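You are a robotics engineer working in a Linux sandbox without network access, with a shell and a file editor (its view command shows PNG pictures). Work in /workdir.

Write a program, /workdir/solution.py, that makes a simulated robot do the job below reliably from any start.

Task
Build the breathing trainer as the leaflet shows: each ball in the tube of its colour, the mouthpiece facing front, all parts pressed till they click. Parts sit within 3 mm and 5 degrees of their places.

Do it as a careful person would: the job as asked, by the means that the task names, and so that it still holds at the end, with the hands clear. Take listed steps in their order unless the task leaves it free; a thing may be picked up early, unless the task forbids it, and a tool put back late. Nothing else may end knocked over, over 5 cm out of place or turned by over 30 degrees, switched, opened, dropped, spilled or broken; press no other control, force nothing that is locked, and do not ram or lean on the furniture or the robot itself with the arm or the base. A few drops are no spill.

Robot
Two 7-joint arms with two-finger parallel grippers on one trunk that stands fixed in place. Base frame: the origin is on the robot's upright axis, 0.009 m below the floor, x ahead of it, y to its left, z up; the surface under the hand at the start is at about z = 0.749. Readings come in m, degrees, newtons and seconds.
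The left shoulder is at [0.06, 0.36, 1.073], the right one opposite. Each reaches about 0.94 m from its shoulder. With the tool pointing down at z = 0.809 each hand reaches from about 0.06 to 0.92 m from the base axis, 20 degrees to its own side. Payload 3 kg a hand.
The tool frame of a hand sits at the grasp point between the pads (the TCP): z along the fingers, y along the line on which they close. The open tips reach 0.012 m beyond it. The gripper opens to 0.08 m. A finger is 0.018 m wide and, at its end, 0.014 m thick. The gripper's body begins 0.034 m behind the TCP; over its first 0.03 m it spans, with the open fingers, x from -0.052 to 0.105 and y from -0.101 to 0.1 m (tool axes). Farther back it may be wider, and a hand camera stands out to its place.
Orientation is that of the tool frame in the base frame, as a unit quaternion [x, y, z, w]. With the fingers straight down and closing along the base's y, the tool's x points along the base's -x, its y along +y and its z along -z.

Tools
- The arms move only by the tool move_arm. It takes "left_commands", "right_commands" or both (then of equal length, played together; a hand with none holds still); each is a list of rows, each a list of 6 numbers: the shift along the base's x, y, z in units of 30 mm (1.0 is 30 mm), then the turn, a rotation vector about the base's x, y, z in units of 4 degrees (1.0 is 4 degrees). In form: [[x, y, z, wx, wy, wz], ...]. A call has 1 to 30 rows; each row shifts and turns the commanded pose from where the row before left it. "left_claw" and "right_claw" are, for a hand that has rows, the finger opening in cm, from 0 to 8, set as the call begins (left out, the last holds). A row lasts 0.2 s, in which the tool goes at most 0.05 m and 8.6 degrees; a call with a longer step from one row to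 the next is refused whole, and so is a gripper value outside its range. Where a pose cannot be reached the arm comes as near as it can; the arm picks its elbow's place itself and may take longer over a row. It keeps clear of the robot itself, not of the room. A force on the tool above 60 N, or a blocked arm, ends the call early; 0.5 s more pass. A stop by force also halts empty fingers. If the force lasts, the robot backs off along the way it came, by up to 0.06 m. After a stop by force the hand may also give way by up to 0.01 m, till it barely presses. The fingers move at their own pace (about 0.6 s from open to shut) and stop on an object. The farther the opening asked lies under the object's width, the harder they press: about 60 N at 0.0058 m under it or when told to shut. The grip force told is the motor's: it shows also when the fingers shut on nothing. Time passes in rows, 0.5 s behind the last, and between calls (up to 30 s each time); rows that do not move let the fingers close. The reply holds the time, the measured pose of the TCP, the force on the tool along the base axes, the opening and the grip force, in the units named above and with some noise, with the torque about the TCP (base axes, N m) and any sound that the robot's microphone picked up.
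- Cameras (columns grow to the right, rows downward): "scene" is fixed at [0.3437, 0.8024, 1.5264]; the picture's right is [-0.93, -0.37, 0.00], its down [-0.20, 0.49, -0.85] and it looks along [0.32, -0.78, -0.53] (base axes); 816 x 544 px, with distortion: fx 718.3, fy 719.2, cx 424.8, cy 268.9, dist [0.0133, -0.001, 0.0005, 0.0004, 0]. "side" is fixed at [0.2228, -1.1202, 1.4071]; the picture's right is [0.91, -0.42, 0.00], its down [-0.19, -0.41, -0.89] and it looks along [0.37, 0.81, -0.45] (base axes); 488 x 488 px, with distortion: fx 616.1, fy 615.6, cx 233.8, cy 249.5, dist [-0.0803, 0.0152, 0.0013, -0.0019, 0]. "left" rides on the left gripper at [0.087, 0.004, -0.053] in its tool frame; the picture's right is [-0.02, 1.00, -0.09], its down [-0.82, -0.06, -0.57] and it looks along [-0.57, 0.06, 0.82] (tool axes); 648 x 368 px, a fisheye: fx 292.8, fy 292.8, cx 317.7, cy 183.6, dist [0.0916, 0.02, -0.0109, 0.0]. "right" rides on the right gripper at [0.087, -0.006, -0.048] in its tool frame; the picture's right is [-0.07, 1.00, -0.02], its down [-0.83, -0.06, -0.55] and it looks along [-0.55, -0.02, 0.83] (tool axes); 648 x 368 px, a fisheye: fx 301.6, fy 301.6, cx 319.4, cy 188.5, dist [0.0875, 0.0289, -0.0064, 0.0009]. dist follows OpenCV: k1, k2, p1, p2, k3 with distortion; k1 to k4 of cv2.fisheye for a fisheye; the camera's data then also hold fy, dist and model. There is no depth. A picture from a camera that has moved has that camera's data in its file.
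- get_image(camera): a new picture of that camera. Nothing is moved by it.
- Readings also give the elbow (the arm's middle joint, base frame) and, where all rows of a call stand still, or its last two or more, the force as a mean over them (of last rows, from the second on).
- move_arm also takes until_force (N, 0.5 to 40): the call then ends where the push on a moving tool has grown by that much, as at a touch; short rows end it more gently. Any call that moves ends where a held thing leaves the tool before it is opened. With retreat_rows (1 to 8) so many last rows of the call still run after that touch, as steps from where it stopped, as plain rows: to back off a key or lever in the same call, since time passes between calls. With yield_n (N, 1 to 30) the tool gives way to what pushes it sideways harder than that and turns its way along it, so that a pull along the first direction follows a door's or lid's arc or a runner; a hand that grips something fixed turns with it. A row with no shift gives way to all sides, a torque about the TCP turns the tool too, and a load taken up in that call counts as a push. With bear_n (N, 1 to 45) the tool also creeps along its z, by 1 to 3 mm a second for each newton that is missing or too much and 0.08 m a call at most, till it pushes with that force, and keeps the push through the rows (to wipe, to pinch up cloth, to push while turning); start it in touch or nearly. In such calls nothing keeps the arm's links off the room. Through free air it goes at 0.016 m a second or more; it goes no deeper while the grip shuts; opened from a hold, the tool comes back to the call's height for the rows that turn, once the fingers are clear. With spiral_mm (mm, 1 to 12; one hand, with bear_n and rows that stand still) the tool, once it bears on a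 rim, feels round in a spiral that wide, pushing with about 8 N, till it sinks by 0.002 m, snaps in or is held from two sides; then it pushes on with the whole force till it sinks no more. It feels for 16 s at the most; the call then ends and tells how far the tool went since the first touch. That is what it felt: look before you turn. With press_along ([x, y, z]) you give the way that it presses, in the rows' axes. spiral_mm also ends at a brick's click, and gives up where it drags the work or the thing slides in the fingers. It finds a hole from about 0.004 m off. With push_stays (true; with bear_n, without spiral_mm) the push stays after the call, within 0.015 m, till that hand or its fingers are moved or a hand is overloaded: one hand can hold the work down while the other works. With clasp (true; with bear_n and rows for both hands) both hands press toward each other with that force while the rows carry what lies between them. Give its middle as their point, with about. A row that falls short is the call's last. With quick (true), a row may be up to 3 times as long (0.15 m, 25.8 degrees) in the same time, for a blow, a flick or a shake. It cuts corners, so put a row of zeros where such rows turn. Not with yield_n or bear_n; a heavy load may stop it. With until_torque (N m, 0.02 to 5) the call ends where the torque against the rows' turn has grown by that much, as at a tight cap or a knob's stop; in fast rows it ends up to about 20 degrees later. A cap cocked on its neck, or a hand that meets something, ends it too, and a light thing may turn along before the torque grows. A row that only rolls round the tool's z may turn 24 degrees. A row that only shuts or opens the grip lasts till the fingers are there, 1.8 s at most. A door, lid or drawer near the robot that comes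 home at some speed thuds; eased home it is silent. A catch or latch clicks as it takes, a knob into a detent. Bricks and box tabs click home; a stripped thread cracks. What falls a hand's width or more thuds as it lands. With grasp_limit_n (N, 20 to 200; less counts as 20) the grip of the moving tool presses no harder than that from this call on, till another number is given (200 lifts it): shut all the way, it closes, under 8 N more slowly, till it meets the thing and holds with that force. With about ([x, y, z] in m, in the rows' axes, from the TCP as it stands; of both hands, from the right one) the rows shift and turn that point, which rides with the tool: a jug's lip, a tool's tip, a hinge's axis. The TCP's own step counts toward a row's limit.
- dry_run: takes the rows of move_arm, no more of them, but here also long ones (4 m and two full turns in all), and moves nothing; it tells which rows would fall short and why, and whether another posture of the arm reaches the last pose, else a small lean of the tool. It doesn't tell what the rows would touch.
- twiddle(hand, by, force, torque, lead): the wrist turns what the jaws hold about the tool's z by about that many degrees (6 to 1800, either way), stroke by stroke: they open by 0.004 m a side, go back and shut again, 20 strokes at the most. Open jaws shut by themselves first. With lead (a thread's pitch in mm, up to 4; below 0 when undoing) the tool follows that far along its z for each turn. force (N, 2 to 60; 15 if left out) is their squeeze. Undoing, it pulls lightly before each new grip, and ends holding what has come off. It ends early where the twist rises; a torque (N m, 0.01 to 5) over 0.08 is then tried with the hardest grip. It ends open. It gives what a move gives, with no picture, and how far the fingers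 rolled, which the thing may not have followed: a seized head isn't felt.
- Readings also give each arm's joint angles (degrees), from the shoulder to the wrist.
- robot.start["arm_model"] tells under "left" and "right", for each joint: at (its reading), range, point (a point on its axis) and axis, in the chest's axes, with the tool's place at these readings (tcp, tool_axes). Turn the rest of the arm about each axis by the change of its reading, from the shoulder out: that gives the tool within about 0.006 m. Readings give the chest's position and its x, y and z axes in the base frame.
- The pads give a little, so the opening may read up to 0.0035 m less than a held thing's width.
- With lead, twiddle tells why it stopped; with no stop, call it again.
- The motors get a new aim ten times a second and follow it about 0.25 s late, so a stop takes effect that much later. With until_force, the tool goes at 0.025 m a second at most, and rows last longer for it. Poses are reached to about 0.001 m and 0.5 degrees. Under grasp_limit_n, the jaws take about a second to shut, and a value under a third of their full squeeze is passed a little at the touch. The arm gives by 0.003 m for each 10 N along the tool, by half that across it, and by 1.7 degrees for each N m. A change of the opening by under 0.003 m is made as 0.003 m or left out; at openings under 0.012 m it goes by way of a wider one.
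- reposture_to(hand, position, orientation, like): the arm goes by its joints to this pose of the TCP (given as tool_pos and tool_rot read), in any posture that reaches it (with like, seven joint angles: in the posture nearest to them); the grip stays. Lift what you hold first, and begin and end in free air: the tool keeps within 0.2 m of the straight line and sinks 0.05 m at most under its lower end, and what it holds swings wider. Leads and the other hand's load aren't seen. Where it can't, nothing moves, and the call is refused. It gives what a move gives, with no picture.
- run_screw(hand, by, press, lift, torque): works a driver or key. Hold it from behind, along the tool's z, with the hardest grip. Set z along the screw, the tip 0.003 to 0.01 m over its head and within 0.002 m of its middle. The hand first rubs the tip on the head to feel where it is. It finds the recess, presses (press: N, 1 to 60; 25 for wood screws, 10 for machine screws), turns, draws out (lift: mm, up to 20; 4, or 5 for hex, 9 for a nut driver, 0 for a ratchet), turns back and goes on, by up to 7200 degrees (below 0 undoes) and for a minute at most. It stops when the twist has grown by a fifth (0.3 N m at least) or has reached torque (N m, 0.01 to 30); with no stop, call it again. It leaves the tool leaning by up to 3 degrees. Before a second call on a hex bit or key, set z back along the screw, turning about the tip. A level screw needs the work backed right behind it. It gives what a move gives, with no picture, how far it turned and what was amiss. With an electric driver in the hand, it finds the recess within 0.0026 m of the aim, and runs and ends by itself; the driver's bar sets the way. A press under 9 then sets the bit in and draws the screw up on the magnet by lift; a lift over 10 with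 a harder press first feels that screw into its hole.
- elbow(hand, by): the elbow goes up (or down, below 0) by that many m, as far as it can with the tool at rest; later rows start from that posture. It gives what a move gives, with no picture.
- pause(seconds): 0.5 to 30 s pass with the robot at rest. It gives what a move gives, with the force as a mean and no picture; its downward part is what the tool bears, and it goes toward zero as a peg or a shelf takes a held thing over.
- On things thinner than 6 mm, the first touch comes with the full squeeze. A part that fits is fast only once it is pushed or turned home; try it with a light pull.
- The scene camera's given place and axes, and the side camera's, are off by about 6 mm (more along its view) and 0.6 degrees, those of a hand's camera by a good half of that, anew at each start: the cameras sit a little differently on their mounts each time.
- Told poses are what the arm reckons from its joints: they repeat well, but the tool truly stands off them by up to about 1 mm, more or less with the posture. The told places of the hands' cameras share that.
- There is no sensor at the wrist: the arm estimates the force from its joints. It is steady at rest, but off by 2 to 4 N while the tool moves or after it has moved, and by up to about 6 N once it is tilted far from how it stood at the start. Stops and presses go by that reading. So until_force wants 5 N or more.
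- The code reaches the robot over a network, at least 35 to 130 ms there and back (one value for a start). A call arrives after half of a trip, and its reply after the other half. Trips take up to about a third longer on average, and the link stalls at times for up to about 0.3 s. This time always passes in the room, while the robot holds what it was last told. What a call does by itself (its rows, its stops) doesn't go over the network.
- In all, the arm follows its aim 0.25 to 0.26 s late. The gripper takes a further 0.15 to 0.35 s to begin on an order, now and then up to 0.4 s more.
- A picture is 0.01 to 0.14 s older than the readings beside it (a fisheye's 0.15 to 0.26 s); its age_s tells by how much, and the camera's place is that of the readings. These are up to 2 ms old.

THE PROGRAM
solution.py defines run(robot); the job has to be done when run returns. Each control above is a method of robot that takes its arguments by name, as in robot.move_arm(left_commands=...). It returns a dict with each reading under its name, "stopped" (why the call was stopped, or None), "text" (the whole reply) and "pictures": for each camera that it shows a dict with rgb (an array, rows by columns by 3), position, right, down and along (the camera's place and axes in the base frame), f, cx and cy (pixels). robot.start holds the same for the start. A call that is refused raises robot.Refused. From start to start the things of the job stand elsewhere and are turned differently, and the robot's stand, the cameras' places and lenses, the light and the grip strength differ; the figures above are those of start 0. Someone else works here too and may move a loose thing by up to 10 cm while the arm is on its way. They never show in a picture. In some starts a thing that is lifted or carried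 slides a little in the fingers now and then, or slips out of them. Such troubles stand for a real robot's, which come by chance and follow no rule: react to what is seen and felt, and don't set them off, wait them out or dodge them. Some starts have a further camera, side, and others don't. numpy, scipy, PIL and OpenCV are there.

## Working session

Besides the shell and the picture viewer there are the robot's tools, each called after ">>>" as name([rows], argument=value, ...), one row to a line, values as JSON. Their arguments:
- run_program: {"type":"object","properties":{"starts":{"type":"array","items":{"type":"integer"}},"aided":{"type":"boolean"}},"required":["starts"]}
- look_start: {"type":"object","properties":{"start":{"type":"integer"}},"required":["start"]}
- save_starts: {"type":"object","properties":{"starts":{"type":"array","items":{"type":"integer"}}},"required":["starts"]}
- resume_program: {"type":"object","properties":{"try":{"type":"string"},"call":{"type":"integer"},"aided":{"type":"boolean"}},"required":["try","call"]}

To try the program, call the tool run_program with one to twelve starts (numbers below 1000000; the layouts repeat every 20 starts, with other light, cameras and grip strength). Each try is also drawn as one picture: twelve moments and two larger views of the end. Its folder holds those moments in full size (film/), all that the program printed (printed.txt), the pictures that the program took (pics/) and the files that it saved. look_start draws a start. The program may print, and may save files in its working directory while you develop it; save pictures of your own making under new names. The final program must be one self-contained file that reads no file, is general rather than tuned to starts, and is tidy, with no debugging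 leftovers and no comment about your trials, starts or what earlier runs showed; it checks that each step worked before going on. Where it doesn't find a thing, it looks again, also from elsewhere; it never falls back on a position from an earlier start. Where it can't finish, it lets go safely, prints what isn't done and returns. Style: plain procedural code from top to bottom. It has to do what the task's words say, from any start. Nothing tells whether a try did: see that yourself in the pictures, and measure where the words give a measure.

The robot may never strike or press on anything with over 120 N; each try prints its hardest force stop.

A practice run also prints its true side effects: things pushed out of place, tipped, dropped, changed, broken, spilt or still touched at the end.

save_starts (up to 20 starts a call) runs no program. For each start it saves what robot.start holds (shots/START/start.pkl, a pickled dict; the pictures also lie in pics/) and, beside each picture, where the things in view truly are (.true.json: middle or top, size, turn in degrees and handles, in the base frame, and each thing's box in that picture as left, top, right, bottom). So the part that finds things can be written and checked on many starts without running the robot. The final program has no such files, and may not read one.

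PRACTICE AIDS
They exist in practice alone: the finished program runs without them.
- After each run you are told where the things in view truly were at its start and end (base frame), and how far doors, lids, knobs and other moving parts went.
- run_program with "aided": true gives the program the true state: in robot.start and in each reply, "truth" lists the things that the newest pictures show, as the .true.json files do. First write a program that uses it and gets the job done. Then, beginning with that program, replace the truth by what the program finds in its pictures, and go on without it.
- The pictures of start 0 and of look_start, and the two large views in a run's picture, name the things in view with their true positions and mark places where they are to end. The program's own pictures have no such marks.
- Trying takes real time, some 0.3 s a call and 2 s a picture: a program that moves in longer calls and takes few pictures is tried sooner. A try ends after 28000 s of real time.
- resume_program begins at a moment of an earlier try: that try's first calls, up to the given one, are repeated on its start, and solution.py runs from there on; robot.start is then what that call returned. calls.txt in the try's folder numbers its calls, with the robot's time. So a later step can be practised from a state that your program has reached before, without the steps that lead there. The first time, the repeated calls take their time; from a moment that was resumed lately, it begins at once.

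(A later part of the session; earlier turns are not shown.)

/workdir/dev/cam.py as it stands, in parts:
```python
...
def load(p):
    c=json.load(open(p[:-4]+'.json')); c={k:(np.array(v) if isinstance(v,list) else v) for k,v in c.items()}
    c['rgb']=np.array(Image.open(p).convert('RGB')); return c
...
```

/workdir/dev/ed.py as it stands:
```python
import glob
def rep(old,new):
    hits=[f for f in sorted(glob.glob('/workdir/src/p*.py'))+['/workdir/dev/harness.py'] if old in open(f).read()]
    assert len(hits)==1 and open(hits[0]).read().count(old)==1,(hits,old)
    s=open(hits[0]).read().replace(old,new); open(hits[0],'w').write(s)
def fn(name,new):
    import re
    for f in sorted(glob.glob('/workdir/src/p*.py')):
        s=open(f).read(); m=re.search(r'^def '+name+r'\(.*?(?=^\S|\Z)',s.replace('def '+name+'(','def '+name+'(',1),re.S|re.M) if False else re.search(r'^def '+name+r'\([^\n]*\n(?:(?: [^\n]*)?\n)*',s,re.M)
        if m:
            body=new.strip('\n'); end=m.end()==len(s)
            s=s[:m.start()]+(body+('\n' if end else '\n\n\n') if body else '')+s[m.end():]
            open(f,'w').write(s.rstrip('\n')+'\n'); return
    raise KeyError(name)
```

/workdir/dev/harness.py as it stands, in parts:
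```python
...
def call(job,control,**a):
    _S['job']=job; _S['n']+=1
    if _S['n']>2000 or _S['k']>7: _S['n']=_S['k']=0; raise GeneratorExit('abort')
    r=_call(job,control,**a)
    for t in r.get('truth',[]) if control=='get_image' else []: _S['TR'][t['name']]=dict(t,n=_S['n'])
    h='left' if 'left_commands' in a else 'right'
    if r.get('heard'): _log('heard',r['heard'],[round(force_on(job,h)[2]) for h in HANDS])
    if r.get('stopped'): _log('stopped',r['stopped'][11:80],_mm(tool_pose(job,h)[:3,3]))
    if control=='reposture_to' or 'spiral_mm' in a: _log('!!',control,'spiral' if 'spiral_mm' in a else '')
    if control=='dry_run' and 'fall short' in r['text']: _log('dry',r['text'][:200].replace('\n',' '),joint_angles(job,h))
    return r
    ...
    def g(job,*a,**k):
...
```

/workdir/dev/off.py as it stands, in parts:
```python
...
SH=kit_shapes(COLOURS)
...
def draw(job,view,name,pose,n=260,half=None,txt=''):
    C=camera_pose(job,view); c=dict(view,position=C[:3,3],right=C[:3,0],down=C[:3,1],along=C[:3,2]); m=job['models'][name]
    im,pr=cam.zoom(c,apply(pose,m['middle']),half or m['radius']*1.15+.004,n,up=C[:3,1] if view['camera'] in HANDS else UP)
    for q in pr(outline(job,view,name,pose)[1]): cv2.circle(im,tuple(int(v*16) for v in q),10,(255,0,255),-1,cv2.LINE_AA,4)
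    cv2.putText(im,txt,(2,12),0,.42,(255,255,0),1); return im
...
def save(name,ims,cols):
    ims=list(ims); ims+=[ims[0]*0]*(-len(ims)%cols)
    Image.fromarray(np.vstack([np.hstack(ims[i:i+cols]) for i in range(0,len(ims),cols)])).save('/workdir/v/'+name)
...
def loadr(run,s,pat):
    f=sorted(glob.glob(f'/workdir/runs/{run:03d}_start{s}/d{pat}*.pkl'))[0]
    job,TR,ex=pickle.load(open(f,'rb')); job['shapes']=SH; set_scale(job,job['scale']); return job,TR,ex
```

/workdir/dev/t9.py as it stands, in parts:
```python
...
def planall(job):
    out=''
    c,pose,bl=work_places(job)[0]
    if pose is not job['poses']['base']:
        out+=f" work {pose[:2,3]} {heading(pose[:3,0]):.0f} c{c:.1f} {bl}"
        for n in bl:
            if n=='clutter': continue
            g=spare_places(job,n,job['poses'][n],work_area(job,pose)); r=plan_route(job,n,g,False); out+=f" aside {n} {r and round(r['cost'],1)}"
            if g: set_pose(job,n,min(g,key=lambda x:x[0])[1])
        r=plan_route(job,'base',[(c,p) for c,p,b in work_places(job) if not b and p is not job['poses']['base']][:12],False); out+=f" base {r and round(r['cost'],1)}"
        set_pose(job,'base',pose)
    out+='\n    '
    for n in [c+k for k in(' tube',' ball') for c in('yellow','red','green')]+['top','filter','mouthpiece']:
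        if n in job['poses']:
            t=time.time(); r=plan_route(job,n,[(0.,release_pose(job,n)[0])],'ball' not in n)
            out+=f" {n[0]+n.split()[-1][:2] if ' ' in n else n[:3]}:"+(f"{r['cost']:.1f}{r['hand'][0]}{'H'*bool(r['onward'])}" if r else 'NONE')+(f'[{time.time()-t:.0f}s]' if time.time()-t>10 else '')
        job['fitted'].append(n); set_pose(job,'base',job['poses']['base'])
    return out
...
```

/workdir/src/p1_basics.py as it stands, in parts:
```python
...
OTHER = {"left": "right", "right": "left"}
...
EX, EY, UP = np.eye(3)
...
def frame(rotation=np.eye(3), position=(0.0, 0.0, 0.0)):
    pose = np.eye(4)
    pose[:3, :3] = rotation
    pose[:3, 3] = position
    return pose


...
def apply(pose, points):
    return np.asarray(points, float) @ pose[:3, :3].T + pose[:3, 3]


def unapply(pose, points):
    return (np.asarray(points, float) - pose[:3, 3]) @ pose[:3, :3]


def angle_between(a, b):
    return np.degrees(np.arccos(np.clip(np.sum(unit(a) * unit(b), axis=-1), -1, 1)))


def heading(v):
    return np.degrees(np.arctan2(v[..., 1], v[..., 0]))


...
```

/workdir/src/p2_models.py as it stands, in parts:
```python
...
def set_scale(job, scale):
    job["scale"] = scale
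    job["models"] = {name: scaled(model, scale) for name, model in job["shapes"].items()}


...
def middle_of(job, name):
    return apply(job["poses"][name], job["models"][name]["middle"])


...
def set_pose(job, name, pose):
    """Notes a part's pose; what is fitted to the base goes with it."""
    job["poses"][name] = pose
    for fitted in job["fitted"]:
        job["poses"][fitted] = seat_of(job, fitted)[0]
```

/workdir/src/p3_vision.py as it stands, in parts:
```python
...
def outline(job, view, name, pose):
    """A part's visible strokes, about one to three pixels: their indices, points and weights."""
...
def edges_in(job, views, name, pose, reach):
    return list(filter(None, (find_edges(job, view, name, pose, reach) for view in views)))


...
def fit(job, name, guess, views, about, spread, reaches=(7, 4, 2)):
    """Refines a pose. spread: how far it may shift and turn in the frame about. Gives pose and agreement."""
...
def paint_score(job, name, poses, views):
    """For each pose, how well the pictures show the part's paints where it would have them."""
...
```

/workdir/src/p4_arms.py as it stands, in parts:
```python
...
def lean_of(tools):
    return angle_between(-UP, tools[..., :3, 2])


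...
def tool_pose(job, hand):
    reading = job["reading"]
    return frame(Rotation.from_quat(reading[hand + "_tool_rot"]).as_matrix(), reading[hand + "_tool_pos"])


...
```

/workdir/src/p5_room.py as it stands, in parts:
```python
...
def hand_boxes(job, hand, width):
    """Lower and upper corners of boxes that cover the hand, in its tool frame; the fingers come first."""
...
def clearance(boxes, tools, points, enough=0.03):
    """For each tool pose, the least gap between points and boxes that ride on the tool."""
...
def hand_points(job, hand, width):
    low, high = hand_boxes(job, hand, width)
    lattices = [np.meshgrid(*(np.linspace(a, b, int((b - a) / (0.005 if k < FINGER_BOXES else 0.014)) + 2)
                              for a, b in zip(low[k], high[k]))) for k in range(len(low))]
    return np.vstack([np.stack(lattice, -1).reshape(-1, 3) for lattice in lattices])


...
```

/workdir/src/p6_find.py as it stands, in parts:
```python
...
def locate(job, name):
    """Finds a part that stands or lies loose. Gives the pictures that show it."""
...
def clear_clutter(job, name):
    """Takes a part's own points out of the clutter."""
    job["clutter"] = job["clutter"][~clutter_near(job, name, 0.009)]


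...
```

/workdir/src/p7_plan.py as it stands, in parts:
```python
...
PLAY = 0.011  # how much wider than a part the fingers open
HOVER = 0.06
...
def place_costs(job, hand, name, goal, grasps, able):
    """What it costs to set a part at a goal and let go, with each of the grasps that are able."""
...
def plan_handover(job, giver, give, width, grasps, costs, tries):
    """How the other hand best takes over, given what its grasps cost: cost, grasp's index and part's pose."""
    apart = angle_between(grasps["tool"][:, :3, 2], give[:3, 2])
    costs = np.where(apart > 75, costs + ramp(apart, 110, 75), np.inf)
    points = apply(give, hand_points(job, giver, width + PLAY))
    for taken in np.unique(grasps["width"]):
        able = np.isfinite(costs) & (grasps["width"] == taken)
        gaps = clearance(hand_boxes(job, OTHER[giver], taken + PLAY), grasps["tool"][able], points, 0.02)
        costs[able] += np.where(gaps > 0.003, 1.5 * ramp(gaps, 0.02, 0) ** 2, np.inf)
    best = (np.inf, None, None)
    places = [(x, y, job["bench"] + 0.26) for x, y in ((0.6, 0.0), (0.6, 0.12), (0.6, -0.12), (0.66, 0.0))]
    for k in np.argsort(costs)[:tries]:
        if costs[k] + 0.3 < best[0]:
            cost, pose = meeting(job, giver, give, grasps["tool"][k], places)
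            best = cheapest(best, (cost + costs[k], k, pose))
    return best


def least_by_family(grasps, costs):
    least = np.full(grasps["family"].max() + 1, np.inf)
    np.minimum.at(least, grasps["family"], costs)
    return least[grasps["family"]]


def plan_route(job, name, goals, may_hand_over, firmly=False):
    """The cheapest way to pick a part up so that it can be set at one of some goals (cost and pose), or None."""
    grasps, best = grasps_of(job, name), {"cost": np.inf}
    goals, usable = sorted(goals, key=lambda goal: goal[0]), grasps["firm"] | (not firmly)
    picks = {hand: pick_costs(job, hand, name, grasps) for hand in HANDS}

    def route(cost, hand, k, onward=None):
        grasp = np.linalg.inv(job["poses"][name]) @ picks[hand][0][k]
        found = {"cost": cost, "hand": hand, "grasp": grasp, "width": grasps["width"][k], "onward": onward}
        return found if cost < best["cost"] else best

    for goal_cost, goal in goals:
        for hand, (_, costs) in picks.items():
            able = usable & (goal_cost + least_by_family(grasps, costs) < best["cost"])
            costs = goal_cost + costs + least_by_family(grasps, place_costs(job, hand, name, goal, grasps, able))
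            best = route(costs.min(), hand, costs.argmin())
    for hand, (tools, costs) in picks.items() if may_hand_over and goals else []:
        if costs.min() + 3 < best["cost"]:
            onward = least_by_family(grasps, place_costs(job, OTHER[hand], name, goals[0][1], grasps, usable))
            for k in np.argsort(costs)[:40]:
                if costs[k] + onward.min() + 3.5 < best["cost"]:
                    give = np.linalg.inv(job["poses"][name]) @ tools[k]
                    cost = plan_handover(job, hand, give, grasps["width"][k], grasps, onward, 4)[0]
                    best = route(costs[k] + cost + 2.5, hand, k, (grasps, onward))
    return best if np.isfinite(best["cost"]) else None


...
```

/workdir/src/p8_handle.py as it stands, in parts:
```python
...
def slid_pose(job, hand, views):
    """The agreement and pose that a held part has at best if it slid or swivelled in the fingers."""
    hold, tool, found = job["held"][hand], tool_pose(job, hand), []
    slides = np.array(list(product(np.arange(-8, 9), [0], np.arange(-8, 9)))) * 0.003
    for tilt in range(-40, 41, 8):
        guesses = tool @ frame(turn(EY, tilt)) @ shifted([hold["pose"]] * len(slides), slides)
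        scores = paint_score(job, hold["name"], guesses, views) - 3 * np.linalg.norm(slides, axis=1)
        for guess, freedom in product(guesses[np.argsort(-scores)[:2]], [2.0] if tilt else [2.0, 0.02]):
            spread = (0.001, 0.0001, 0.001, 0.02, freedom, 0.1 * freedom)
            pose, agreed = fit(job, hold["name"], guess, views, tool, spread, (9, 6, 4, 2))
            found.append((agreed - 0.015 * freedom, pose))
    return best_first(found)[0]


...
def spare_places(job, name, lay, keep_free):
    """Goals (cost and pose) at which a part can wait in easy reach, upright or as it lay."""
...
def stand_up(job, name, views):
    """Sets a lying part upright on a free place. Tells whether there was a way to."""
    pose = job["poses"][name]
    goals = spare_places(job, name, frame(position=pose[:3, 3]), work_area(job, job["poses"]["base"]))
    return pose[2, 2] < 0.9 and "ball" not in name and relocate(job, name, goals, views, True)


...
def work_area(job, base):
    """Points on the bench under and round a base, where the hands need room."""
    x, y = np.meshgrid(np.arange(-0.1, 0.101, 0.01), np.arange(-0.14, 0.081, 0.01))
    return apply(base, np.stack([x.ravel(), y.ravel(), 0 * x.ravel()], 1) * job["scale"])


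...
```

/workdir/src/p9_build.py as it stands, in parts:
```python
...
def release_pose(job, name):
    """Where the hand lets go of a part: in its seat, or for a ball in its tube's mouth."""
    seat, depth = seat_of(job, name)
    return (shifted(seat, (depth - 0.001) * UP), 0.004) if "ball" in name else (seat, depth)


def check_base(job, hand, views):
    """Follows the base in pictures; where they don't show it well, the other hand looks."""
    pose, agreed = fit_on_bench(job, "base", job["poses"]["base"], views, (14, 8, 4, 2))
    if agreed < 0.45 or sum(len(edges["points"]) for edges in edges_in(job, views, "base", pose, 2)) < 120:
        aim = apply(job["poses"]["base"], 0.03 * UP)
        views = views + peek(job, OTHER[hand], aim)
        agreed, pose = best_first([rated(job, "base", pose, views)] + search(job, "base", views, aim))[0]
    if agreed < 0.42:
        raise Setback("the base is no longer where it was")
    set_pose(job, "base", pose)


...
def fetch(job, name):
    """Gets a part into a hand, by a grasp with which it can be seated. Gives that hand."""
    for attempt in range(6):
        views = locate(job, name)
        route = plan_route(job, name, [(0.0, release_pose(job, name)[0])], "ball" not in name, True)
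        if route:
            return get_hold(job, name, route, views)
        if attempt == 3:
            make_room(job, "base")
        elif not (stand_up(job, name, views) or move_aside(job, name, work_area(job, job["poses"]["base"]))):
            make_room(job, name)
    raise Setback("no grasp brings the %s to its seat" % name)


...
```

```bash
cd /workdir && cat src/p3*.py | sed -n 1,235p; cat dev/t11.py
```

```text
# ---------------------------------------------------------------- pictures

BENCH_COLOUR = np.array([0.68, 0.63, 0.56])
CELL = 0.004
GRID = np.stack(np.meshgrid(np.arange(0.36, 1.06, CELL), np.arange(-0.76, 0.68, CELL), indexing="ij"), -1)


def make_view(job, camera, picture):
    """A picture with its camera's told pose, and where the hands were."""
    u, _, vt = np.linalg.svd(np.array([picture["right"], picture["down"], picture["along"]]).T)
    grain = cv2.Sobel(cv2.GaussianBlur(picture["rgb"].astype(np.float32), (0, 0), 0.6), -1, 1, 0) / 8
    return dict(picture, camera=camera, told=frame(u @ vt, picture["position"]),
                noise=max(0.5, np.percentile(np.linalg.norm(grain, axis=2), 40)),
                hands={hand: (tool_pose(job, hand), opening(job, hand)) for hand in HANDS})


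def camera_pose(job, view):
    return view["told"] @ job["mounts"].get(view["camera"], np.eye(4))


def to_pixels(view, local):
    x, y, z = np.moveaxis(local, -1, 0)
    k = [float(value) for value in view["dist"]]
    if view["model"] == "fisheye":
        radius = np.sqrt(x * x + y * y) + 1e-9
        angle = np.arctan2(radius, z)
        square = np.minimum(angle * angle, 1.7)
        stretch = angle * (1 + square * (k[0] + square * (k[1] + square * (k[2] + square * k[3])))) / radius
        u, v = x * stretch, y * stretch
    else:
        x, y = x / np.maximum(z, 0.01), y / np.maximum(z, 0.01)
        square = np.minimum(x * x + y * y, 1.0)
        stretch = 1 + square * (k[0] + square * (k[1] + square * k[4]))
        u = x * stretch + 2 * k[2] * x * y + k[3] * (square + 2 * x * x)
        v = y * stretch + 2 * k[3] * x * y + k[2] * (square + 2 * y * y)
    return np.stack([view["f"] * u + view["cx"], view["fy"] * v + view["cy"]], -1)


def project(job, view, points):
    return to_pixels(view, unapply(camera_pose(job, view), points))


def in_picture(view, pixels, border=2):
    height, width = view["rgb"].shape[:2]
    return ((pixels > border) & (pixels < np.array([width, height]) - 1 - border)).all(-1)


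def colours_at(job, view, pixels):
    """Balanced colours at a two-dimensional array of pixels."""
    found = cv2.remap(view["rgb"], pixels.astype(np.float32), None, cv2.INTER_CUBIC)
    return found * job["gains"][view["camera"]]


def paint_match(colours, paint):
    """From 0 to 1, how well a two-dimensional array of colours fits a paint (or one paint a row)."""
    hue, saturation, value = np.moveaxis(cv2.cvtColor(colours.astype(np.float32), cv2.COLOR_RGB2HSV), -1, 0)
    middle, tolerance, rise0, rise1, fall0, fall1 = np.moveaxis(PAINT_TABLE[paint], -1, 0)[..., None]
    return (ramp(np.abs(wrap(hue - middle)), 1.7 * tolerance, tolerance) * ramp(value, 0.04, 0.1)
            * ramp(saturation, rise0, rise1) * ramp(saturation, fall1, fall0))


def grid_at(height):
    return np.dstack([GRID, np.full(GRID.shape[:2], height)])


def cell_of(points):
    index = np.round((points[..., :2] - GRID[0, 0]) / CELL).astype(int)
    return tuple(np.moveaxis(np.clip(index, 0, np.array(GRID.shape[:2]) - 1), -1, 0))


def balance_colours(job, views):
    """Sets each camera's gains so that the bench has the same colour in all of them."""
    points = grid_at(job["bench"])[(np.abs(GRID - [0.72, -0.05]) < [0.14, 0.35]).all(-1)]
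    for camera in {view["camera"] for view in views}:
        seen = []
        for view in views:
            if view["camera"] == camera:
                pixels = project(job, view, points)
                column, row = pixels[in_picture(view, pixels)].astype(int).T
                seen.append(view["rgb"][row, column] + 1.0)
        seen = np.vstack(seen)
        level = np.median(seen.mean(1))
        usable = seen[seen.max(1) <= max(248, np.percentile(seen.max(1), 50))]
        tint = usable / usable.mean(1, keepdims=True)
        usual = np.median(tint[np.ptp(tint, axis=1) < 0.45], 0)
        job["gains"][camera] = (BENCH_COLOUR / (level * usual)).astype(np.float32)


def behind(planes, eye, points, margin):
    """Which points a convex body, grown by a margin, hides from an eye."""
    height, slope = planes[:, :3] @ eye + planes[:, 3] - margin, (points - eye) @ planes[:, :3].T
    cut = -height / np.where(np.abs(slope) < 1e-12, 1e-12, slope)
    return np.where(slope < 0, cut, 0).max(1, initial=0) < np.where(slope >= 0, cut, 1).min(1, initial=1)


def behind_hands(job, view, points):
    eye, hidden = camera_pose(job, view)[:3, 3], np.zeros(len(points), bool)
    for hand, (tool, width) in view["hands"].items():
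        start = unapply(tool, eye)
        way = unapply(tool, points) - start + 1e-12
        low, high = hand_boxes(job, hand, width)
        for k in range(FINGER_BOXES if hand == view["camera"] else len(low)):
            a, b = (low[k] - 0.001 - start) / way, (high[k] + 0.001 - start) / way
            hidden |= np.minimum(a, b).max(1, initial=0) < np.maximum(a, b).min(1, initial=1)
    return hidden


def behind_parts(job, view, points, but):
    eye, hidden = camera_pose(job, view)[:3, 3], np.zeros(len(points), bool)
    rays = unit(points - eye)
    for name, pose in job["poses"].items():
        if name != but and not (but == "base" and name in job["fitted"]):
            model = job["models"][name]
            near = np.linalg.norm(np.cross(rays, middle_of(job, name) - eye), axis=1) < model["radius"] + 0.002
            for planes in model["opaque"] if near.any() else []:
                hidden[near] |= behind(planes, unapply(pose, eye), unapply(pose, points[near]), 0.0005)
    return hidden


# ---------------------------------------------------------------- fitting outlines

def outline(job, view, name, pose):
    """A part's visible strokes, about one to three pixels: their indices, points and weights."""
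    model = job["models"][name]
    eye = unapply(pose, camera_pose(job, view)[:3, 3])
    front1, front2 = (np.sum((eye - model["at"]) * model[key], 1) > 0 for key in ("face1", "face2"))
    index = np.nonzero((front1 != front2) | (front1 & (model["kind"] != SMOOTH)))[0]
    sight = model["at"][index] - eye
    length = view["f"] * np.linalg.norm(np.cross(model["step"][index], sight), axis=1) / np.sum(sight ** 2, 1)
    index = index[np.diff(np.floor(np.cumsum(np.minimum(length / 2.5, 1.0))), prepend=0) > 0]
    index = index[in_picture(view, project(job, view, apply(pose, model["at"][index])), 4)]
    for planes in model["screens"]:
        index = index[~behind(planes, eye, model["at"][index], -0.00025)]
    points = apply(pose, model["at"][index])
    shown = ~(behind_hands(job, view, points) | behind_parts(job, view, points, name))
    return index[shown], points[shown], (front1 & front2 & (model["kind"] == CREASE))[index[shown]]


def find_edges(job, view, name, pose, reach):
    """Looks across each stroke of an outline for edges: their offsets (in pixels, or 0.6 mm if that is more)
    and how likely each is."""
    model, eye = job["models"][name], camera_pose(job, view)[:3, 3]
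    index, points, inner = outline(job, view, name, pose)
    if len(index) < 6:
        return None
    along = unit(model["step"][index] @ pose[:3, :3].T)
    across = unit(np.cross(along, points - eye))
    across *= np.where(np.sum(across * (model["outward"][index] @ pose[:3, :3].T), 1) < 0, -1, 1)[:, None]
    pixels, ahead, aside = project(job, view, np.array([points, points + 1e-4 * along, points + 1e-4 * across]))
    tangent = unit(ahead - pixels)
    normal = tangent[:, ::-1] * [1, -1]
    gain = np.sum(normal * (aside - pixels), 1) / 1e-4
    stride = np.maximum(1.0, 0.0006 * np.abs(gain))[:, None]
    normal, tangent = normal * np.sign(gain)[:, None] * stride, tangent * stride

    steps = np.arange(-reach - 2, reach + 2.1, 0.5)
    lines = pixels[:, None] + steps[:, None] * normal[:, None]
    profile = sum(colours_at(job, view, lines + k * tangent[:, None]) for k in (-1, 0, 1)) / 3
    slope = ndimage.gaussian_filter1d(profile / job["gains"][view["camera"]], 1.2, axis=1, order=1)
    slope = 2 * np.linalg.norm(slope, axis=2)
    before, here, after = slope[:, 3:-5], slope[:, 4:-4], slope[:, 5:-3]
    offsets = steps[4:-4] + np.clip(0.25 * (before - after) / np.minimum(before - 2 * here + after, -1e-6), -0.3, 0.3)
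    strength = ((here > before) & (here >= after)) * ramp(here / view["noise"], 2.0, 6.0)
    strength *= ramp(here / (ndimage.maximum_filter1d(slope, 11, axis=1)[:, 4:-4] + 1e-6), 0.15, 0.6)

    paint = model["paint"][index]
    match = paint_match(profile, paint)
    inside, outside = match[:, 1:-7], match[:, 7:-1]
    coloured = np.where(inner[:, None], 0.4 * inside * outside, np.maximum(inside - outside, 0.25 * inside)) + 0.02
    plain = 0.15 + 0.35 * np.maximum(inside, ramp(inside - outside, 0.0, 0.5))
    likely = strength * np.where((paint >= PAINT["white"])[:, None], plain, coloured)
    return {"points": points, "pull": across * np.abs(gain)[:, None] / stride, "offsets": offsets,
            "likely": likely, "paint": paint, "view": view}


def edges_in(job, views, name, pose, reach):
    return list(filter(None, (find_edges(job, view, name, pose, reach) for view in views)))


def agreement(job, name, pose, views):
    """From 0 to 1, how much of an outline lies on fitting edges; each paint counts about alike."""
    found = edges_in(job, views, name, pose, 3)
    if not found:
        return 0.0
    likely, offsets, paint = (np.concatenate([edges[key] for edges in found]) for key in ("likely", "offsets", "paint"))
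    hits = (ramp(likely, 0.02, 0.25) * ramp(np.abs(offsets), 1.8, 0.6)).max(1)
    weight = np.bincount(paint)[paint] ** -0.5
    return float(np.sum(hits * weight) / (np.sum(weight) + 0.5))


def small_motion(x):
    return frame(turn(x[3:], 1.0), x[:3])


def motion_columns(edges, about):
    """Pixels that each stroke moves per unit of shift and turn in a frame's axes."""
    lever = np.radians(np.cross(edges["points"] - about[:3, 3], edges["pull"]))
    return np.hstack([edges["pull"] @ about[:3, :3], lever @ about[:3, :3]])


def solve_edges(found, columns, spread, so_far, reach):
    """The change that brings strokes onto their likeliest edges, held back by the prior's spread."""
    offsets, likely = (np.vstack([edges[key] for edges in found]) for key in ("offsets", "likely"))
    best = np.argsort(-likely, axis=1)[:, :4]
    offsets, likely = np.take_along_axis(offsets, best, 1), np.take_along_axis(likely, best, 1)
    change = np.zeros(len(spread))
    for blur in np.geomspace(0.6 * reach, max(0.5, 0.15 * reach), 8):
        belief = likely * np.exp(-0.5 * ((offsets - (columns @ change)[:, None]) / blur) ** 2)
        belief /= belief.sum(1, keepdims=True) + 0.15
        normal = columns.T @ (columns * belief.sum(1)[:, None]) + np.diag(spread ** -2.0)
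        change = np.linalg.solve(normal, columns.T @ (belief * offsets).sum(1) - so_far / spread ** 2)
    return change


def fit(job, name, guess, views, about, spread, reaches=(7, 4, 2)):
    """Refines a pose. spread: how far it may shift and turn in the frame about. Gives pose and agreement."""
    pose, total = guess, np.zeros(6)
    for reach in reaches:
        found = edges_in(job, views, name, pose, reach)
        if not found:
            return guess, 0.0
        columns = np.vstack([motion_columns(edges, about) for edges in found])
        total += solve_edges(found, columns, np.array(spread, float), total, reach)
        pose = about @ small_motion(total) @ np.linalg.inv(about) @ guess
    return pose, agreement(job, name, pose, views)


def fit_on_bench(job, name, guess, views, reaches=(7, 4, 2)):
    model = job["models"][name]
    rocks = model["type"] in ("mouthpiece", "filter") and abs(guess[2, 2]) < 0.97
    rise = 0.01 if model["type"] == "ball" else 0.002 if rocks else 0.0005
    tilt = 20.0 if rocks else 0.05
    spin = 0.01 if model["round"] and abs(guess[2, 2]) > 0.97 else 20.0
# own-view hold checks
exec(open('/workdir/dev/off.py').read())
fs=sorted(glob.glob('/workdir/runs/016_*/d*hold*.pkl'))
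for f in fs[int(sys.argv[1])::2]:
    job,TR,(n,h,V)=pickle.load(open(f,'rb')); job['shapes']=SH; set_scale(job,job['scale'])
    if len(V)>1: continue
    tag=f.split('runs/')[1][:-4].replace('_hold','').replace('_start',':'); tool=tool_pose(job,h); p0=tool@job['held'][h]['pose']
    pose,agreed=fit(job,n,p0,V,tool,[0.0001]*3+[0.02]*3,(3,2)); rival,slid=slid_pose(job,h,V)
    pts=outline(job,V[0],n,p0)[1]; rays=unit(pts-camera_pose(job,V[0])[:3,3]); mv=apply(slid@np.linalg.inv(p0),pts)-pts
    lat=np.linalg.norm(np.cross(rays,mv),axis=1); m=job['models'][n]['middle']; t=np.array(TR[TN[n]]['centre'])
    if rival>agreed+.05: print(f"{tag:28s} {agreed:.2f} {rival:.2f} lat mean {1000*lat.mean():.1f} max {1000*lat.max():.1f} move {1000*np.linalg.norm(mv,axis=1).max():.1f} err0",(1000*(apply(p0,m)-t)).round(1),'errslid',(1000*(apply(slid,m)-t)).round(1))
```

```bash
cd /workdir && cat > /tmp/a.py <<'EOF'
exec(open('/workdir/dev/off.py').read())
ims=[]
for s,p in [(0,'0977_hold'),(0,'1127_hold'),(1,'0813_hold'),(1,'0862_hold'),(3,'0678_hold'),(13,'0719_hold')]:
    job,TR,(n,h,V)=loadr(25,s,p); tool=tool_pose(job,h); p0=tool@job['held'][h]['pose']
    pose,agreed=fit(job,n,p0,V,tool,[0.0001]*3+[0.02]*3,(3,2)); rival,slid=slid_pose(job,h,V)
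    for q,a in((pose,agreed),(slid,rival)): ims.append(draw(job,V[0],n,q,250,.045,f"{s} {a:.2f} n{len(outline(job,V[0],n,q)[0])} p{paint_score(job,n,q[None],V)[0]:.2f}"))
save('a.png',ims,4)
EOF
python /tmp/a.py; sed -n 235,330p src/p3*.py
```

```text
    spin = 0.01 if model["round"] and abs(guess[2, 2]) > 0.97 else 20.0
    about = frame(position=apply(guess, model["middle"]))
    return fit(job, name, guess, views, about, (0.02, 0.02, rise, tilt, tilt, spin), reaches)


def calibrate(job, views, reaches, rise):
    """Fits the base, the kit's scale and the hand cameras' seats together. rise: the doubt in the bench's height."""
    seat = [0.002] * 3 + [0.2] * 3
    spread = np.array([0.02, 0.02, rise, 0.02, 0.02, 10.0, 0.05] + seat + seat)
    total = np.zeros(len(spread))
    for reach in reaches:
        pose = job["poses"]["base"]
        found = edges_in(job, views, "base", pose, reach)
        columns = np.vstack([np.hstack(
            [motion_columns(edges, pose), np.sum(edges["pull"] * (edges["points"] - pose[:3, 3]), 1)[:, None]]
            + [-motion_columns(edges, camera_pose(job, edges["view"])) * (edges["view"]["camera"] == hand)
               for hand in HANDS]) for edges in found])
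        change = solve_edges(found, columns, spread, total, reach)
        total += change
        job["poses"]["base"] = pose @ small_motion(change[:6] * [1, 1, 1, 0, 0, 1])
        set_scale(job, job["scale"] * (1 + change[6]))
        for hand, part in zip(HANDS, (change[7:13], change[13:])):
            job["mounts"][hand] = job["mounts"][hand] @ small_motion(part)
    job["bench"] = job["poses"]["base"][2, 3]


# ---------------------------------------------------------------- searching for parts

def paint_score(job, name, poses, views):
    """For each pose, how well the pictures show the part's paints where it would have them."""
    scores = []
    for points, normals, paint in job["models"][name]["patches"]:
        placed = points @ poses[:, :3, :3].transpose(0, 2, 1) + poses[:, None, :3, 3]
        facing = normals @ poses[:, :3, :3].transpose(0, 2, 1)
        good, seen = np.full(len(poses), 0.3), 1.0
        for view in views:
            pixels = project(job, view, placed)
            toward = np.sum(facing * unit(camera_pose(job, view)[:3, 3] - placed), -1)
            shown = in_picture(view, pixels) & (toward > 0.15)
            good = good + np.sum(shown * paint_match(colours_at(job, view, pixels), PAINT[paint]), 1)
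            seen = seen + shown.sum(1)
        scores.append(good / seen)
    return np.mean(scores, 0)


def plan_view(job, view, height):
    """A picture laid on a level plane, and which cells of it the camera saw."""
    points = grid_at(height)
    pixels = project(job, view, points)
    coarse = points[::3, ::3]
    hidden = behind_hands(job, view, coarse.reshape(-1, 3)).reshape(coarse.shape[:2])
    hidden = np.kron(hidden, np.ones((3, 3), bool))[:GRID.shape[0], :GRID.shape[1]]
    return colours_at(job, view, pixels), in_picture(view, pixels) & ~hidden


def paint_spots(job, views, paint, height, radius):
    """The places at a height where most pictures show a blot of a paint, each with its strength."""
    total, seen = 0.0, 0.5
    for view in views:
        colours, shown = plan_view(job, view, height)
        match = paint_match(colours, PAINT[paint]) * (colours.min(2) ** 2 if paint == "white" else 1)
        total, seen = total + shown * match, seen + shown
    share = total / seen
    blot = cv2.GaussianBlur(share, (0, 0), 0.7 * radius / CELL) - cv2.GaussianBlur(share, (0, 0), 1.4 * radius / CELL)
    peaks = (blot == ndimage.maximum_filter(blot, int(2 * radius / CELL) + 1)) & (blot > max(0.003, 0.08 * blot.max()))
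    return best_first(zip(blot[peaks], grid_at(height)[peaks]))[:40]


def beacon_spots(job, name, views, height, near):
    """Blots that may be a part's: near a place if one is given, in reach, and not on another part."""
    paint, _, radius = job["models"][name]["beacon"]
    found = [(strength, spot) for strength, spot in paint_spots(job, views, paint, height, radius)
             if (near is None or np.linalg.norm((spot - near)[:2]) < 0.2) and reach_to(job, spot) < 0.95
             and (name == "base" or all(gap_to(job, other, spot) > 0 for other in job["poses"] if other != name))]
    return found[:10 if paint == "white" else 5]


def base_spots(job, views, places):
    """Spots round some places where the base's paints fit best; what stands on the base shifts its blot."""
    steps, found = np.arange(-0.105, 0.106, 0.015), []
    shifts = np.array(list(product(steps, steps, [0.0])))
    for place in places:
        close, floor = best_views(job, views, place, 3), np.append(place[:2], job["bench"])
        scores = np.max([paint_score(job, "base", shifted([frame(turn(UP, yaw), floor)] * len(shifts), shifts), close)
                         for yaw in range(0, 360, 15)], 0)
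        found += zip(scores, place + shifts)
    return best_first(found)[:3]


def best_views(job, views, point, count):
    """Near pictures of a point from unlike directions."""
    points = point[None]
    views = [view for view in views
             if in_picture(view, project(job, view, point), 15) and not behind_hands(job, view, points)[0]]
    sights = [camera_pose(job, view)[:3, 3] - point for view in views]
    costs, chosen = np.array([np.linalg.norm(sight) / view["f"] for sight, view in zip(sights, views)]), []
```

View /workdir/v/a.png

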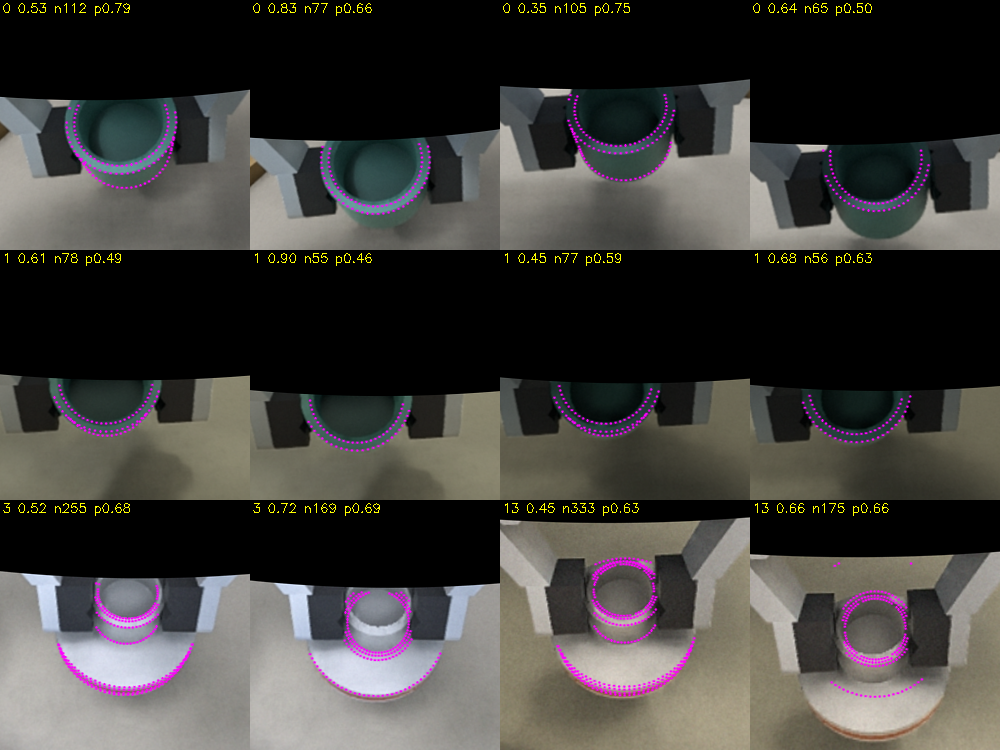

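```bash
cd /workdir && cat > /tmp/e.py <<'EOF'
exec(open('/workdir/dev/ed.py').read())
rep('''    """The agreement and pose that a held part has at best if it slid or swivelled in the fingers."""
    hold, tool, found = job["held"][hand], tool_pose(job, hand), []
''','''    """The agreement and pose that a held part has at best if it slid or swivelled in the fingers.

    Strokes that a pose takes out of sight count as missed."""
    hold, tool, found = job["held"][hand], tool_pose(job, hand), []
    expected = strokes_shown(job, hold["name"], tool @ hold["pose"], views) + 1
''')
rep('''            found.append((agreed - 0.015 * freedom, pose))
''','''            shown = min(1.0, strokes_shown(job, hold["name"], pose, views) / expected)
            found.append((agreed * shown - 0.015 * freedom, pose))
''')
rep('''def agreement(job, name, pose, views):''','''def strokes_shown(job, name, pose, views):
    return sum(len(outline(job, view, name, pose)[0]) for view in views)


def agreement(job, name, pose, views):''')
rep('''sum(len(edges["points"]) for edges in edges_in(job, views, "base", pose, 2)) < 120''','''strokes_shown(job, "base", pose, views) < 120''')
rep('''    points = apply(give, hand_points(job, giver, width + PLAY))
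''','''    points = apply(give, np.vstack([hand_points(job, giver, width + extra) for extra in (-0.001, PLAY)]))
''')
rep('''            onward = least_by_family(grasps, place_costs(job, OTHER[hand], name, goals[0][1], grasps, usable))
''','''            onward = least_by_family(grasps, np.min([cost + place_costs(job, OTHER[hand], name, goal, grasps, usable)
                                                     for cost, goal in goals[:8]], 0))
''')
rep('''    pose = job["poses"][name]
    goals = spare_places(job, name, frame(position=pose[:3, 3]), work_area(job, job["poses"]["base"]))
    return pose[2, 2] < 0.9 and''','''    goals = spare_places(job, name, frame(position=(0.6, 0.0, job["bench"])), work_area(job, job["poses"]["base"]))
    return job["poses"][name][2, 2] < 0.9 and''')
rep('''"""Sets a lying part upright on a free place. Tells''','''"""Sets a lying part upright on a free place between the arms. Tells''')
rep('''    """Gets a part into a hand, by a grasp with which it can be seated. Gives that hand."""
    for attempt in range(6):
        views = locate(job, name)
        route = plan_route(job, name, [(0.0, release_pose(job, name)[0])], "ball" not in name, True)
''','''    """Gets a part into a hand, by a grasp with which it can be seated. Gives that hand."""
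    may_hand_over = job["models"][name]["type"] not in ("ball", "mouthpiece")
    for attempt in range(6):
        views = locate(job, name)
        route = plan_route(job, name, [(0.0, release_pose(job, name)[0])], may_hand_over, True)
''')
rep('''    for attempt in range(6):
        try:
''','''    for attempt in range(9):
        try:
''')
rep("_S['k']>7","_S['k']>10")
EOF
python /tmp/e.py; python dev/lint.py; cat > dev/t13.py <<'EOF'
# stand-up plans for lying mouthpieces
exec(open('/workdir/dev/off.py').read())
fs=sorted(glob.glob('/workdir/runs/0[12][65]_*/d*inspect_mouthpiece.pkl'))
for f in fs[int(sys.argv[1])::2]:
    job,TR,(n,r)=pickle.load(open(f,'rb')); job['shapes']=SH; set_scale(job,job['scale']); set_pose(job,n,r[1]); clear_clutter(job,n); t=time.time()
    tag=f.split('runs/')[1][:-23].replace('_start',':')+f" {middle_of(job,n)[:2]} tilt {angle_between(r[1][:3,2],UP):.0f} yaw {heading(r[1][:3,0]):.0f}"
    if r[1][2,2]>.9:
        ro=plan_route(job,n,[(0.0,release_pose(job,n)[0])],False,True); print(tag,'direct',ro and round(ro['cost'],1)); continue
    goals=spare_places(job,n,frame(position=(0.6,0.0,job["bench"])),work_area(job,job["poses"]["base"]))
    ro=plan_route(job,n,goals,True)
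    if not ro: print(tag,'NONE'); continue
    s=f"{ro['cost']:.1f} {ro['hand']} {1000*ro['grasp'][:3,3].round(3)} lean {lean_of(r[1]@ro['grasp']):.0f}"
    if ro['onward']:
        c,k,p=plan_handover(job,ro['hand'],ro['grasp'],ro['width'],*ro['onward'],20); g=ro['onward'][0]
        gap=clearance(hand_boxes(job,OTHER[ro['hand']],g['width'][k]+PLAY),g['tool'][k:k+1],apply(ro['grasp'],hand_points(job,ro['hand'],ro['width'])))[0]
        s+=f" take {1000*g['tool'][k][:3,3].round(3)} lean {lean_of(g['tool'][k]):.0f} gap {1000*gap:.1f} c {c:.1f}"
    print(tag,s,f'{time.time()-t:.0f}s')
EOF
export OMP_NUM_THREADS=1 OPENBLAS_NUM_THREADS=1; python dev/t13.py 0 > /tmp/o0 & python dev/t13.py 1 > /tmp/o1; wait; sort /tmp/o0 /tmp/o1
```

```text
unused: []
long lines []
016:10/d0808 [ 0.658 -0.326] tilt 142 yaw -118 4.7 right [-0.  0.  8.] lean 14 take [  0. -15.  34.] lean 10 gap 5.8 c 1.6 33s
016:11/d0964 [ 0.654 -0.25 ] tilt 0 yaw -147 direct 4.2
016:12/d0689 [ 0.63  -0.339] tilt 0 yaw -71 direct 3.8
016:14/d0946 [ 0.592 -0.284] tilt 139 yaw 150 4.7 right [0. 0. 9.] lean 19 take [  0. -16.  37.] lean 10 gap 3.8 c 1.7 30s
016:15/d1223 [ 0.647 -0.292] tilt 0 yaw -49 direct 5.3
016:15/d1318 [ 0.662 -0.292] tilt 0 yaw -106 direct 4.3
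016:15/d1401 [ 0.673 -0.29 ] tilt 0 yaw -108 direct 4.3
016:15/d1514 [ 0.683 -0.291] tilt 0 yaw -107 direct 4.3
016:15/d1598 [ 0.696 -0.292] tilt 0 yaw -105 direct 4.3
016:15/d1683 [ 0.696 -0.292] tilt 0 yaw -106 direct 4.3
025:0/d0747 [ 0.74  -0.346] tilt 142 yaw -98 4.8 right [0. 0. 8.] lean 14 take [  0. -15.  37.] lean 10 gap 7.6 c 1.7 31s
025:0/d0757 [ 0.74  -0.346] tilt 142 yaw -97 4.8 right [-0.  0.  8.] lean 13 take [  0. -15.  37.] lean 10 gap 7.6 c 1.7 30s
025:0/d0792 [ 0.698 -0.34 ] tilt 142 yaw 8 5.0 right [-0. -0.  8.] lean 22 take [  0. -15.  37.] lean 10 gap 4.9 c 1.9 26s
025:0/d0802 [ 0.697 -0.34 ] tilt 142 yaw 8 5.0 right [0. 0. 8.] lean 22 take [  0. -15.  37.] lean 10 gap 4.9 c 1.9 26s
025:0/d0835 [ 0.695 -0.364] tilt 141 yaw 83 5.0 right [0. 0. 8.] lean 12 take [  0. -15.  37.] lean 20 gap 4.6 c 2.1 27s
025:0/d0845 [ 0.695 -0.364] tilt 141 yaw 84 5.1 right [ 0. -0.  8.] lean 11 take [  0. -15.  37.] lean 20 gap 4.6 c 2.1 27s
025:0/d0881 [ 0.696 -0.365] tilt 141 yaw 157 5.0 right [0. 0. 8.] lean 22 take [  0. -15.  37.] lean 10 gap 4.9 c 1.9 27s
025:0/d0907 [ 0.696 -0.365] tilt 142 yaw 157 5.0 right [-0.  0.  8.] lean 22 take [  0. -15.  37.] lean 10 gap 4.9 c 1.9 27s
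025:0/d0917 [ 0.696 -0.364] tilt 142 yaw 157 5.0 right [ 0. -0.  8.] lean 22 take [  0. -15.  37.] lean 10 gap 4.9 c 1.9 28s
025:0/d0954 [ 0.696 -0.34 ] tilt 141 yaw -128 5.0 right [0. 0. 8.] lean 21 take [  0. -15.  37.] lean 10 gap 4.9 c 1.9 27s
025:0/d0964 [ 0.696 -0.34 ] tilt 141 yaw -128 5.0 right [-0. -0.  8.] lean 21 take [  0. -15.  37.] lean 10 gap 4.9 c 1.9 28s
025:0/d0997 [ 0.669 -0.344] tilt 141 yaw 17 5.0 right [ 0. -0.  8.] lean 22 take [  0. -15.  37.] lean 10 gap 4.9 c 1.9 26s
025:0/d1007 [ 0.669 -0.344] tilt 142 yaw 17 5.0 right [-0. -0.  8.] lean 22 take [  0. -15.  37.] lean 10 gap 4.9 c 1.9 26s
025:0/d1044 [ 0.669 -0.349] tilt 141 yaw -148 5.0 right [-0.  0.  8.] lean 22 take [  0. -15.  37.] lean 10 gap 4.9 c 1.9 26s
025:0/d1070 [ 0.668 -0.349] tilt 142 yaw -149 5.0 right [0. 0. 8.] lean 22 take [  0. -15.  37.] lean 10 gap 4.9 c 1.9 29s
025:0/d1080 [ 0.668 -0.349] tilt 142 yaw -149 5.0 right [-0.  0.  8.] lean 22 take [  0. -15.  37.] lean 10 gap 4.9 c 1.9 28s
025:0/d1113 [ 0.66  -0.328] tilt 142 yaw -73 5.0 right [0. 0. 8.] lean 22 take [  0. -15.  37.] lean 10 gap 4.9 c 1.9 26s
025:0/d1173 [ 0.63  -0.344] tilt 142 yaw -36 5.0 right [ 0. -0.  8.] lean 22 take [  0. -15.  37.] lean 10 gap 4.9 c 1.9 26s
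025:0/d1183 [ 0.63  -0.344] tilt 142 yaw -36 5.0 right [-0. -0.  8.] lean 22 take [  0. -15.  37.] lean 10 gap 4.9 c 1.9 25s
025:0/d1219 [ 0.604 -0.364] tilt 141 yaw -78 4.9 right [0. 0. 8.] lean 13 take [  0. -15.  37.] lean 10 gap 7.6 c 1.7 31s
025:0/d1229 [ 0.604 -0.363] tilt 141 yaw -77 5.0 right [ 0. -0.  8.] lean 22 take [  0. -15.  37.] lean 10 gap 4.9 c 1.9 27s
025:0/d1265 [ 0.608 -0.358] tilt 141 yaw -123 5.0 right [-0.  0.  8.] lean 21 take [  0. -15.  37.] lean 10 gap 4.9 c 1.9 35s
025:1/d0800 [ 0.735 -0.227] tilt 133 yaw 7 5.1 right [0. 0. 8.] lean 25 take [  0. -16.  37.] lean 0 gap 3.8 c 1.8 13s
025:1/d0849 [ 0.682 -0.256] tilt 133 yaw -101 5.3 right [0. 0. 8.] lean 26 take [  0. -16.  37.] lean 0 gap 3.8 c 1.8 24s
025:1/d0939 [0.572 0.142] tilt 68 yaw 5 5.0 left [0. 0. 8.] lean 12 take [  0. -16.  37.] lean 20 gap 5.5 c 2.0 14s
025:1/d0995 [0.576 0.2  ] tilt 0 yaw -91 direct 4.9
025:13/d0775 [ 0.884 -0.029] tilt 0 yaw -87 direct 10.7
025:3/d0717 [ 0.826 -0.391] tilt 0 yaw -48 direct 5.3
025:5/d0995 [ 0.656 -0.24 ] tilt 0 yaw 5 direct 4.2
025:7/d0834 [ 0.597 -0.428] tilt 137 yaw 155 5.5 right [-1. -1.  6.] lean 21 take [  0. -14.  33.] lean 10 gap 3.3 c 2.0 14s
025:7/d0904 [ 0.6   -0.401] tilt 133 yaw -144 5.7 right [-1. -1.  6.] lean 34 take [  0. -14.  33.] lean 0 gap 3.0 c 2.1 18s
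025:7/d0971 [ 0.587 -0.386] tilt 133 yaw -23 6.0 right [-2. -2.  5.] lean 16 take [  0. -14.  33.] lean 10 gap 4.1 c 2.0 21s
025:7/d1039 [ 0.553 -0.461] tilt 133 yaw 157 6.0 right [-3. -3.  3.] lean 23 take [  0. -14.  33.] lean 10 gap 5.2 c 1.7 20s
025:7/d1109 [ 0.565 -0.435] tilt 134 yaw -83 6.1 right [-2. -3.  4.] lean 23 take [  0. -14.  33.] lean 10 gap 5.0 c 1.8 15s
025:7/d1176 [ 0.611 -0.446] tilt 133 yaw -22 5.7 right [-1. -1.  6.] lean 34 take [  0. -14.  33.] lean 0 gap 3.0 c 2.1 17s
```

```bash
cd /workdir && sed -i "s#runs/016_\*#runs/0[12][65]_*#; s/rival>agreed+.05/rival>agreed+.08 or np.linalg.norm(apply(p0,m)-t)>.004/" dev/t11.py; export OMP_NUM_THREADS=1 OPENBLAS_NUM_THREADS=1; timeout 560 python dev/t11.py 0 > /tmp/o0 & timeout 560 python dev/t11.py 1 > /tmp/o1; wait; sort /tmp/o0 /tmp/o1 | awk '{for(i=1;i<=NF;i++) if($i=="move" && $(i+1)>4) print}' | sed 's/lat mean.*move/move/; s/  */ /g'
```

```text
016:13/d0310_top 0.00 0.04 move 24.7 err0 [-116.4 42.9 20.3] errslid [-110.3 52.8 42.1]
016:14/d0338_yellow_tube 0.35 0.70 move 18.8 err0 [-1.4 -0.4 19.9] errslid [-1.1 -0.3 1.1]
016:14/d0689_top 0.18 0.91 move 6.1 err0 [-0.6 0.1 5.9] errslid [-0.5 0. -0.2]
016:15/d1414_mouthpiece 0.38 0.50 move 38.2 err0 [-0.4 -0.8 0.5] errslid [-6. 1.1 -7.8]
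016:15/d1696_mouthpiece 0.30 0.45 move 15.7 err0 [-0.9 -1.8 0.7] errslid [-7.5 0.2 2.1]
025:0/d1020_mouthpiece 0.34 0.50 move 19.2 err0 [-0.2 0.4 0.7] errslid [-1.1 11.3 10.3]
025:0/d1026_mouthpiece 0.70 0.59 move 12.2 err0 [ -2.4 -13.4 2.6] errslid [ -3.5 -18.3 -2.8]
025:0/d1127_mouthpiece 0.35 0.49 move 25.4 err0 [0.3 0.1 0.5] errslid [-10.3 -1. 10. ]
025:0/d1134_mouthpiece 0.65 0.70 move 10.3 err0 [ 6.4 14.7 12.1] errslid [ 0.2 -0.9 0.7]
025:0/d1196_mouthpiece 0.32 0.46 move 4.8 err0 [ 0. -0.3 0.6] errslid [1.6 1.1 2.6]
025:0/d1242_mouthpiece 0.37 0.49 move 5.1 err0 [0.1 0.1 0. ] errslid [2.4 0.2 6.4]
025:0/d1247_mouthpiece 0.90 0.81 move 4.4 err0 [ 1.8 10.3 12.7] errslid [ 2.3 12.2 12.8]
025:1/d0444_green_tube 0.40 0.75 move 13.4 err0 [-0.3 0.5 13.1] errslid [0.6 0.2 0.3]
025:7/d1053_mouthpiece 0.42 0.51 move 24.8 err0 [0.3 0.7 1.2] errslid [ 4.5 -2.7 11.6]
025:7/d1189_mouthpiece 0.43 0.54 move 25.1 err0 [ 1. -0.4 0. ] errslid [-6.1 12.5 7.5]
```

```bash
cd /workdir && cat > /tmp/a.py <<'EOF'
exec(open('/workdir/dev/off.py').read())
for p in ['0860_exc','0930_exc','0996_exc']:
    job,TR,ex=loadr(25,7,p); n='mouthpiece'; hold=job['held']['right']
    tool=tool_pose(job,'left')@frame(position=HOVER*UP); w=.0286*job['scale']
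    print([round(1000*clearance(hand_boxes(job,'left',w+a),[tool],apply(tool_pose(job,'right'),hand_points(job,'right',hold['width']+b)))[0],1) for a in(0,PLAY) for b in (0,PLAY)], 1000*unapply(job['poses'][n],tool[:3,3]))
EOF
python /tmp/a.py
```

```text
[0.4, 2.0, 2.1, 3.7] [-0.607 -1.215 20.571]
[0.1, 2.0, 2.0, 3.5] [-1.344 -3.162 22.447]
[-0.4, 3.1, 2.3, 3.7] [-0.26  -3.614 20.718]
```

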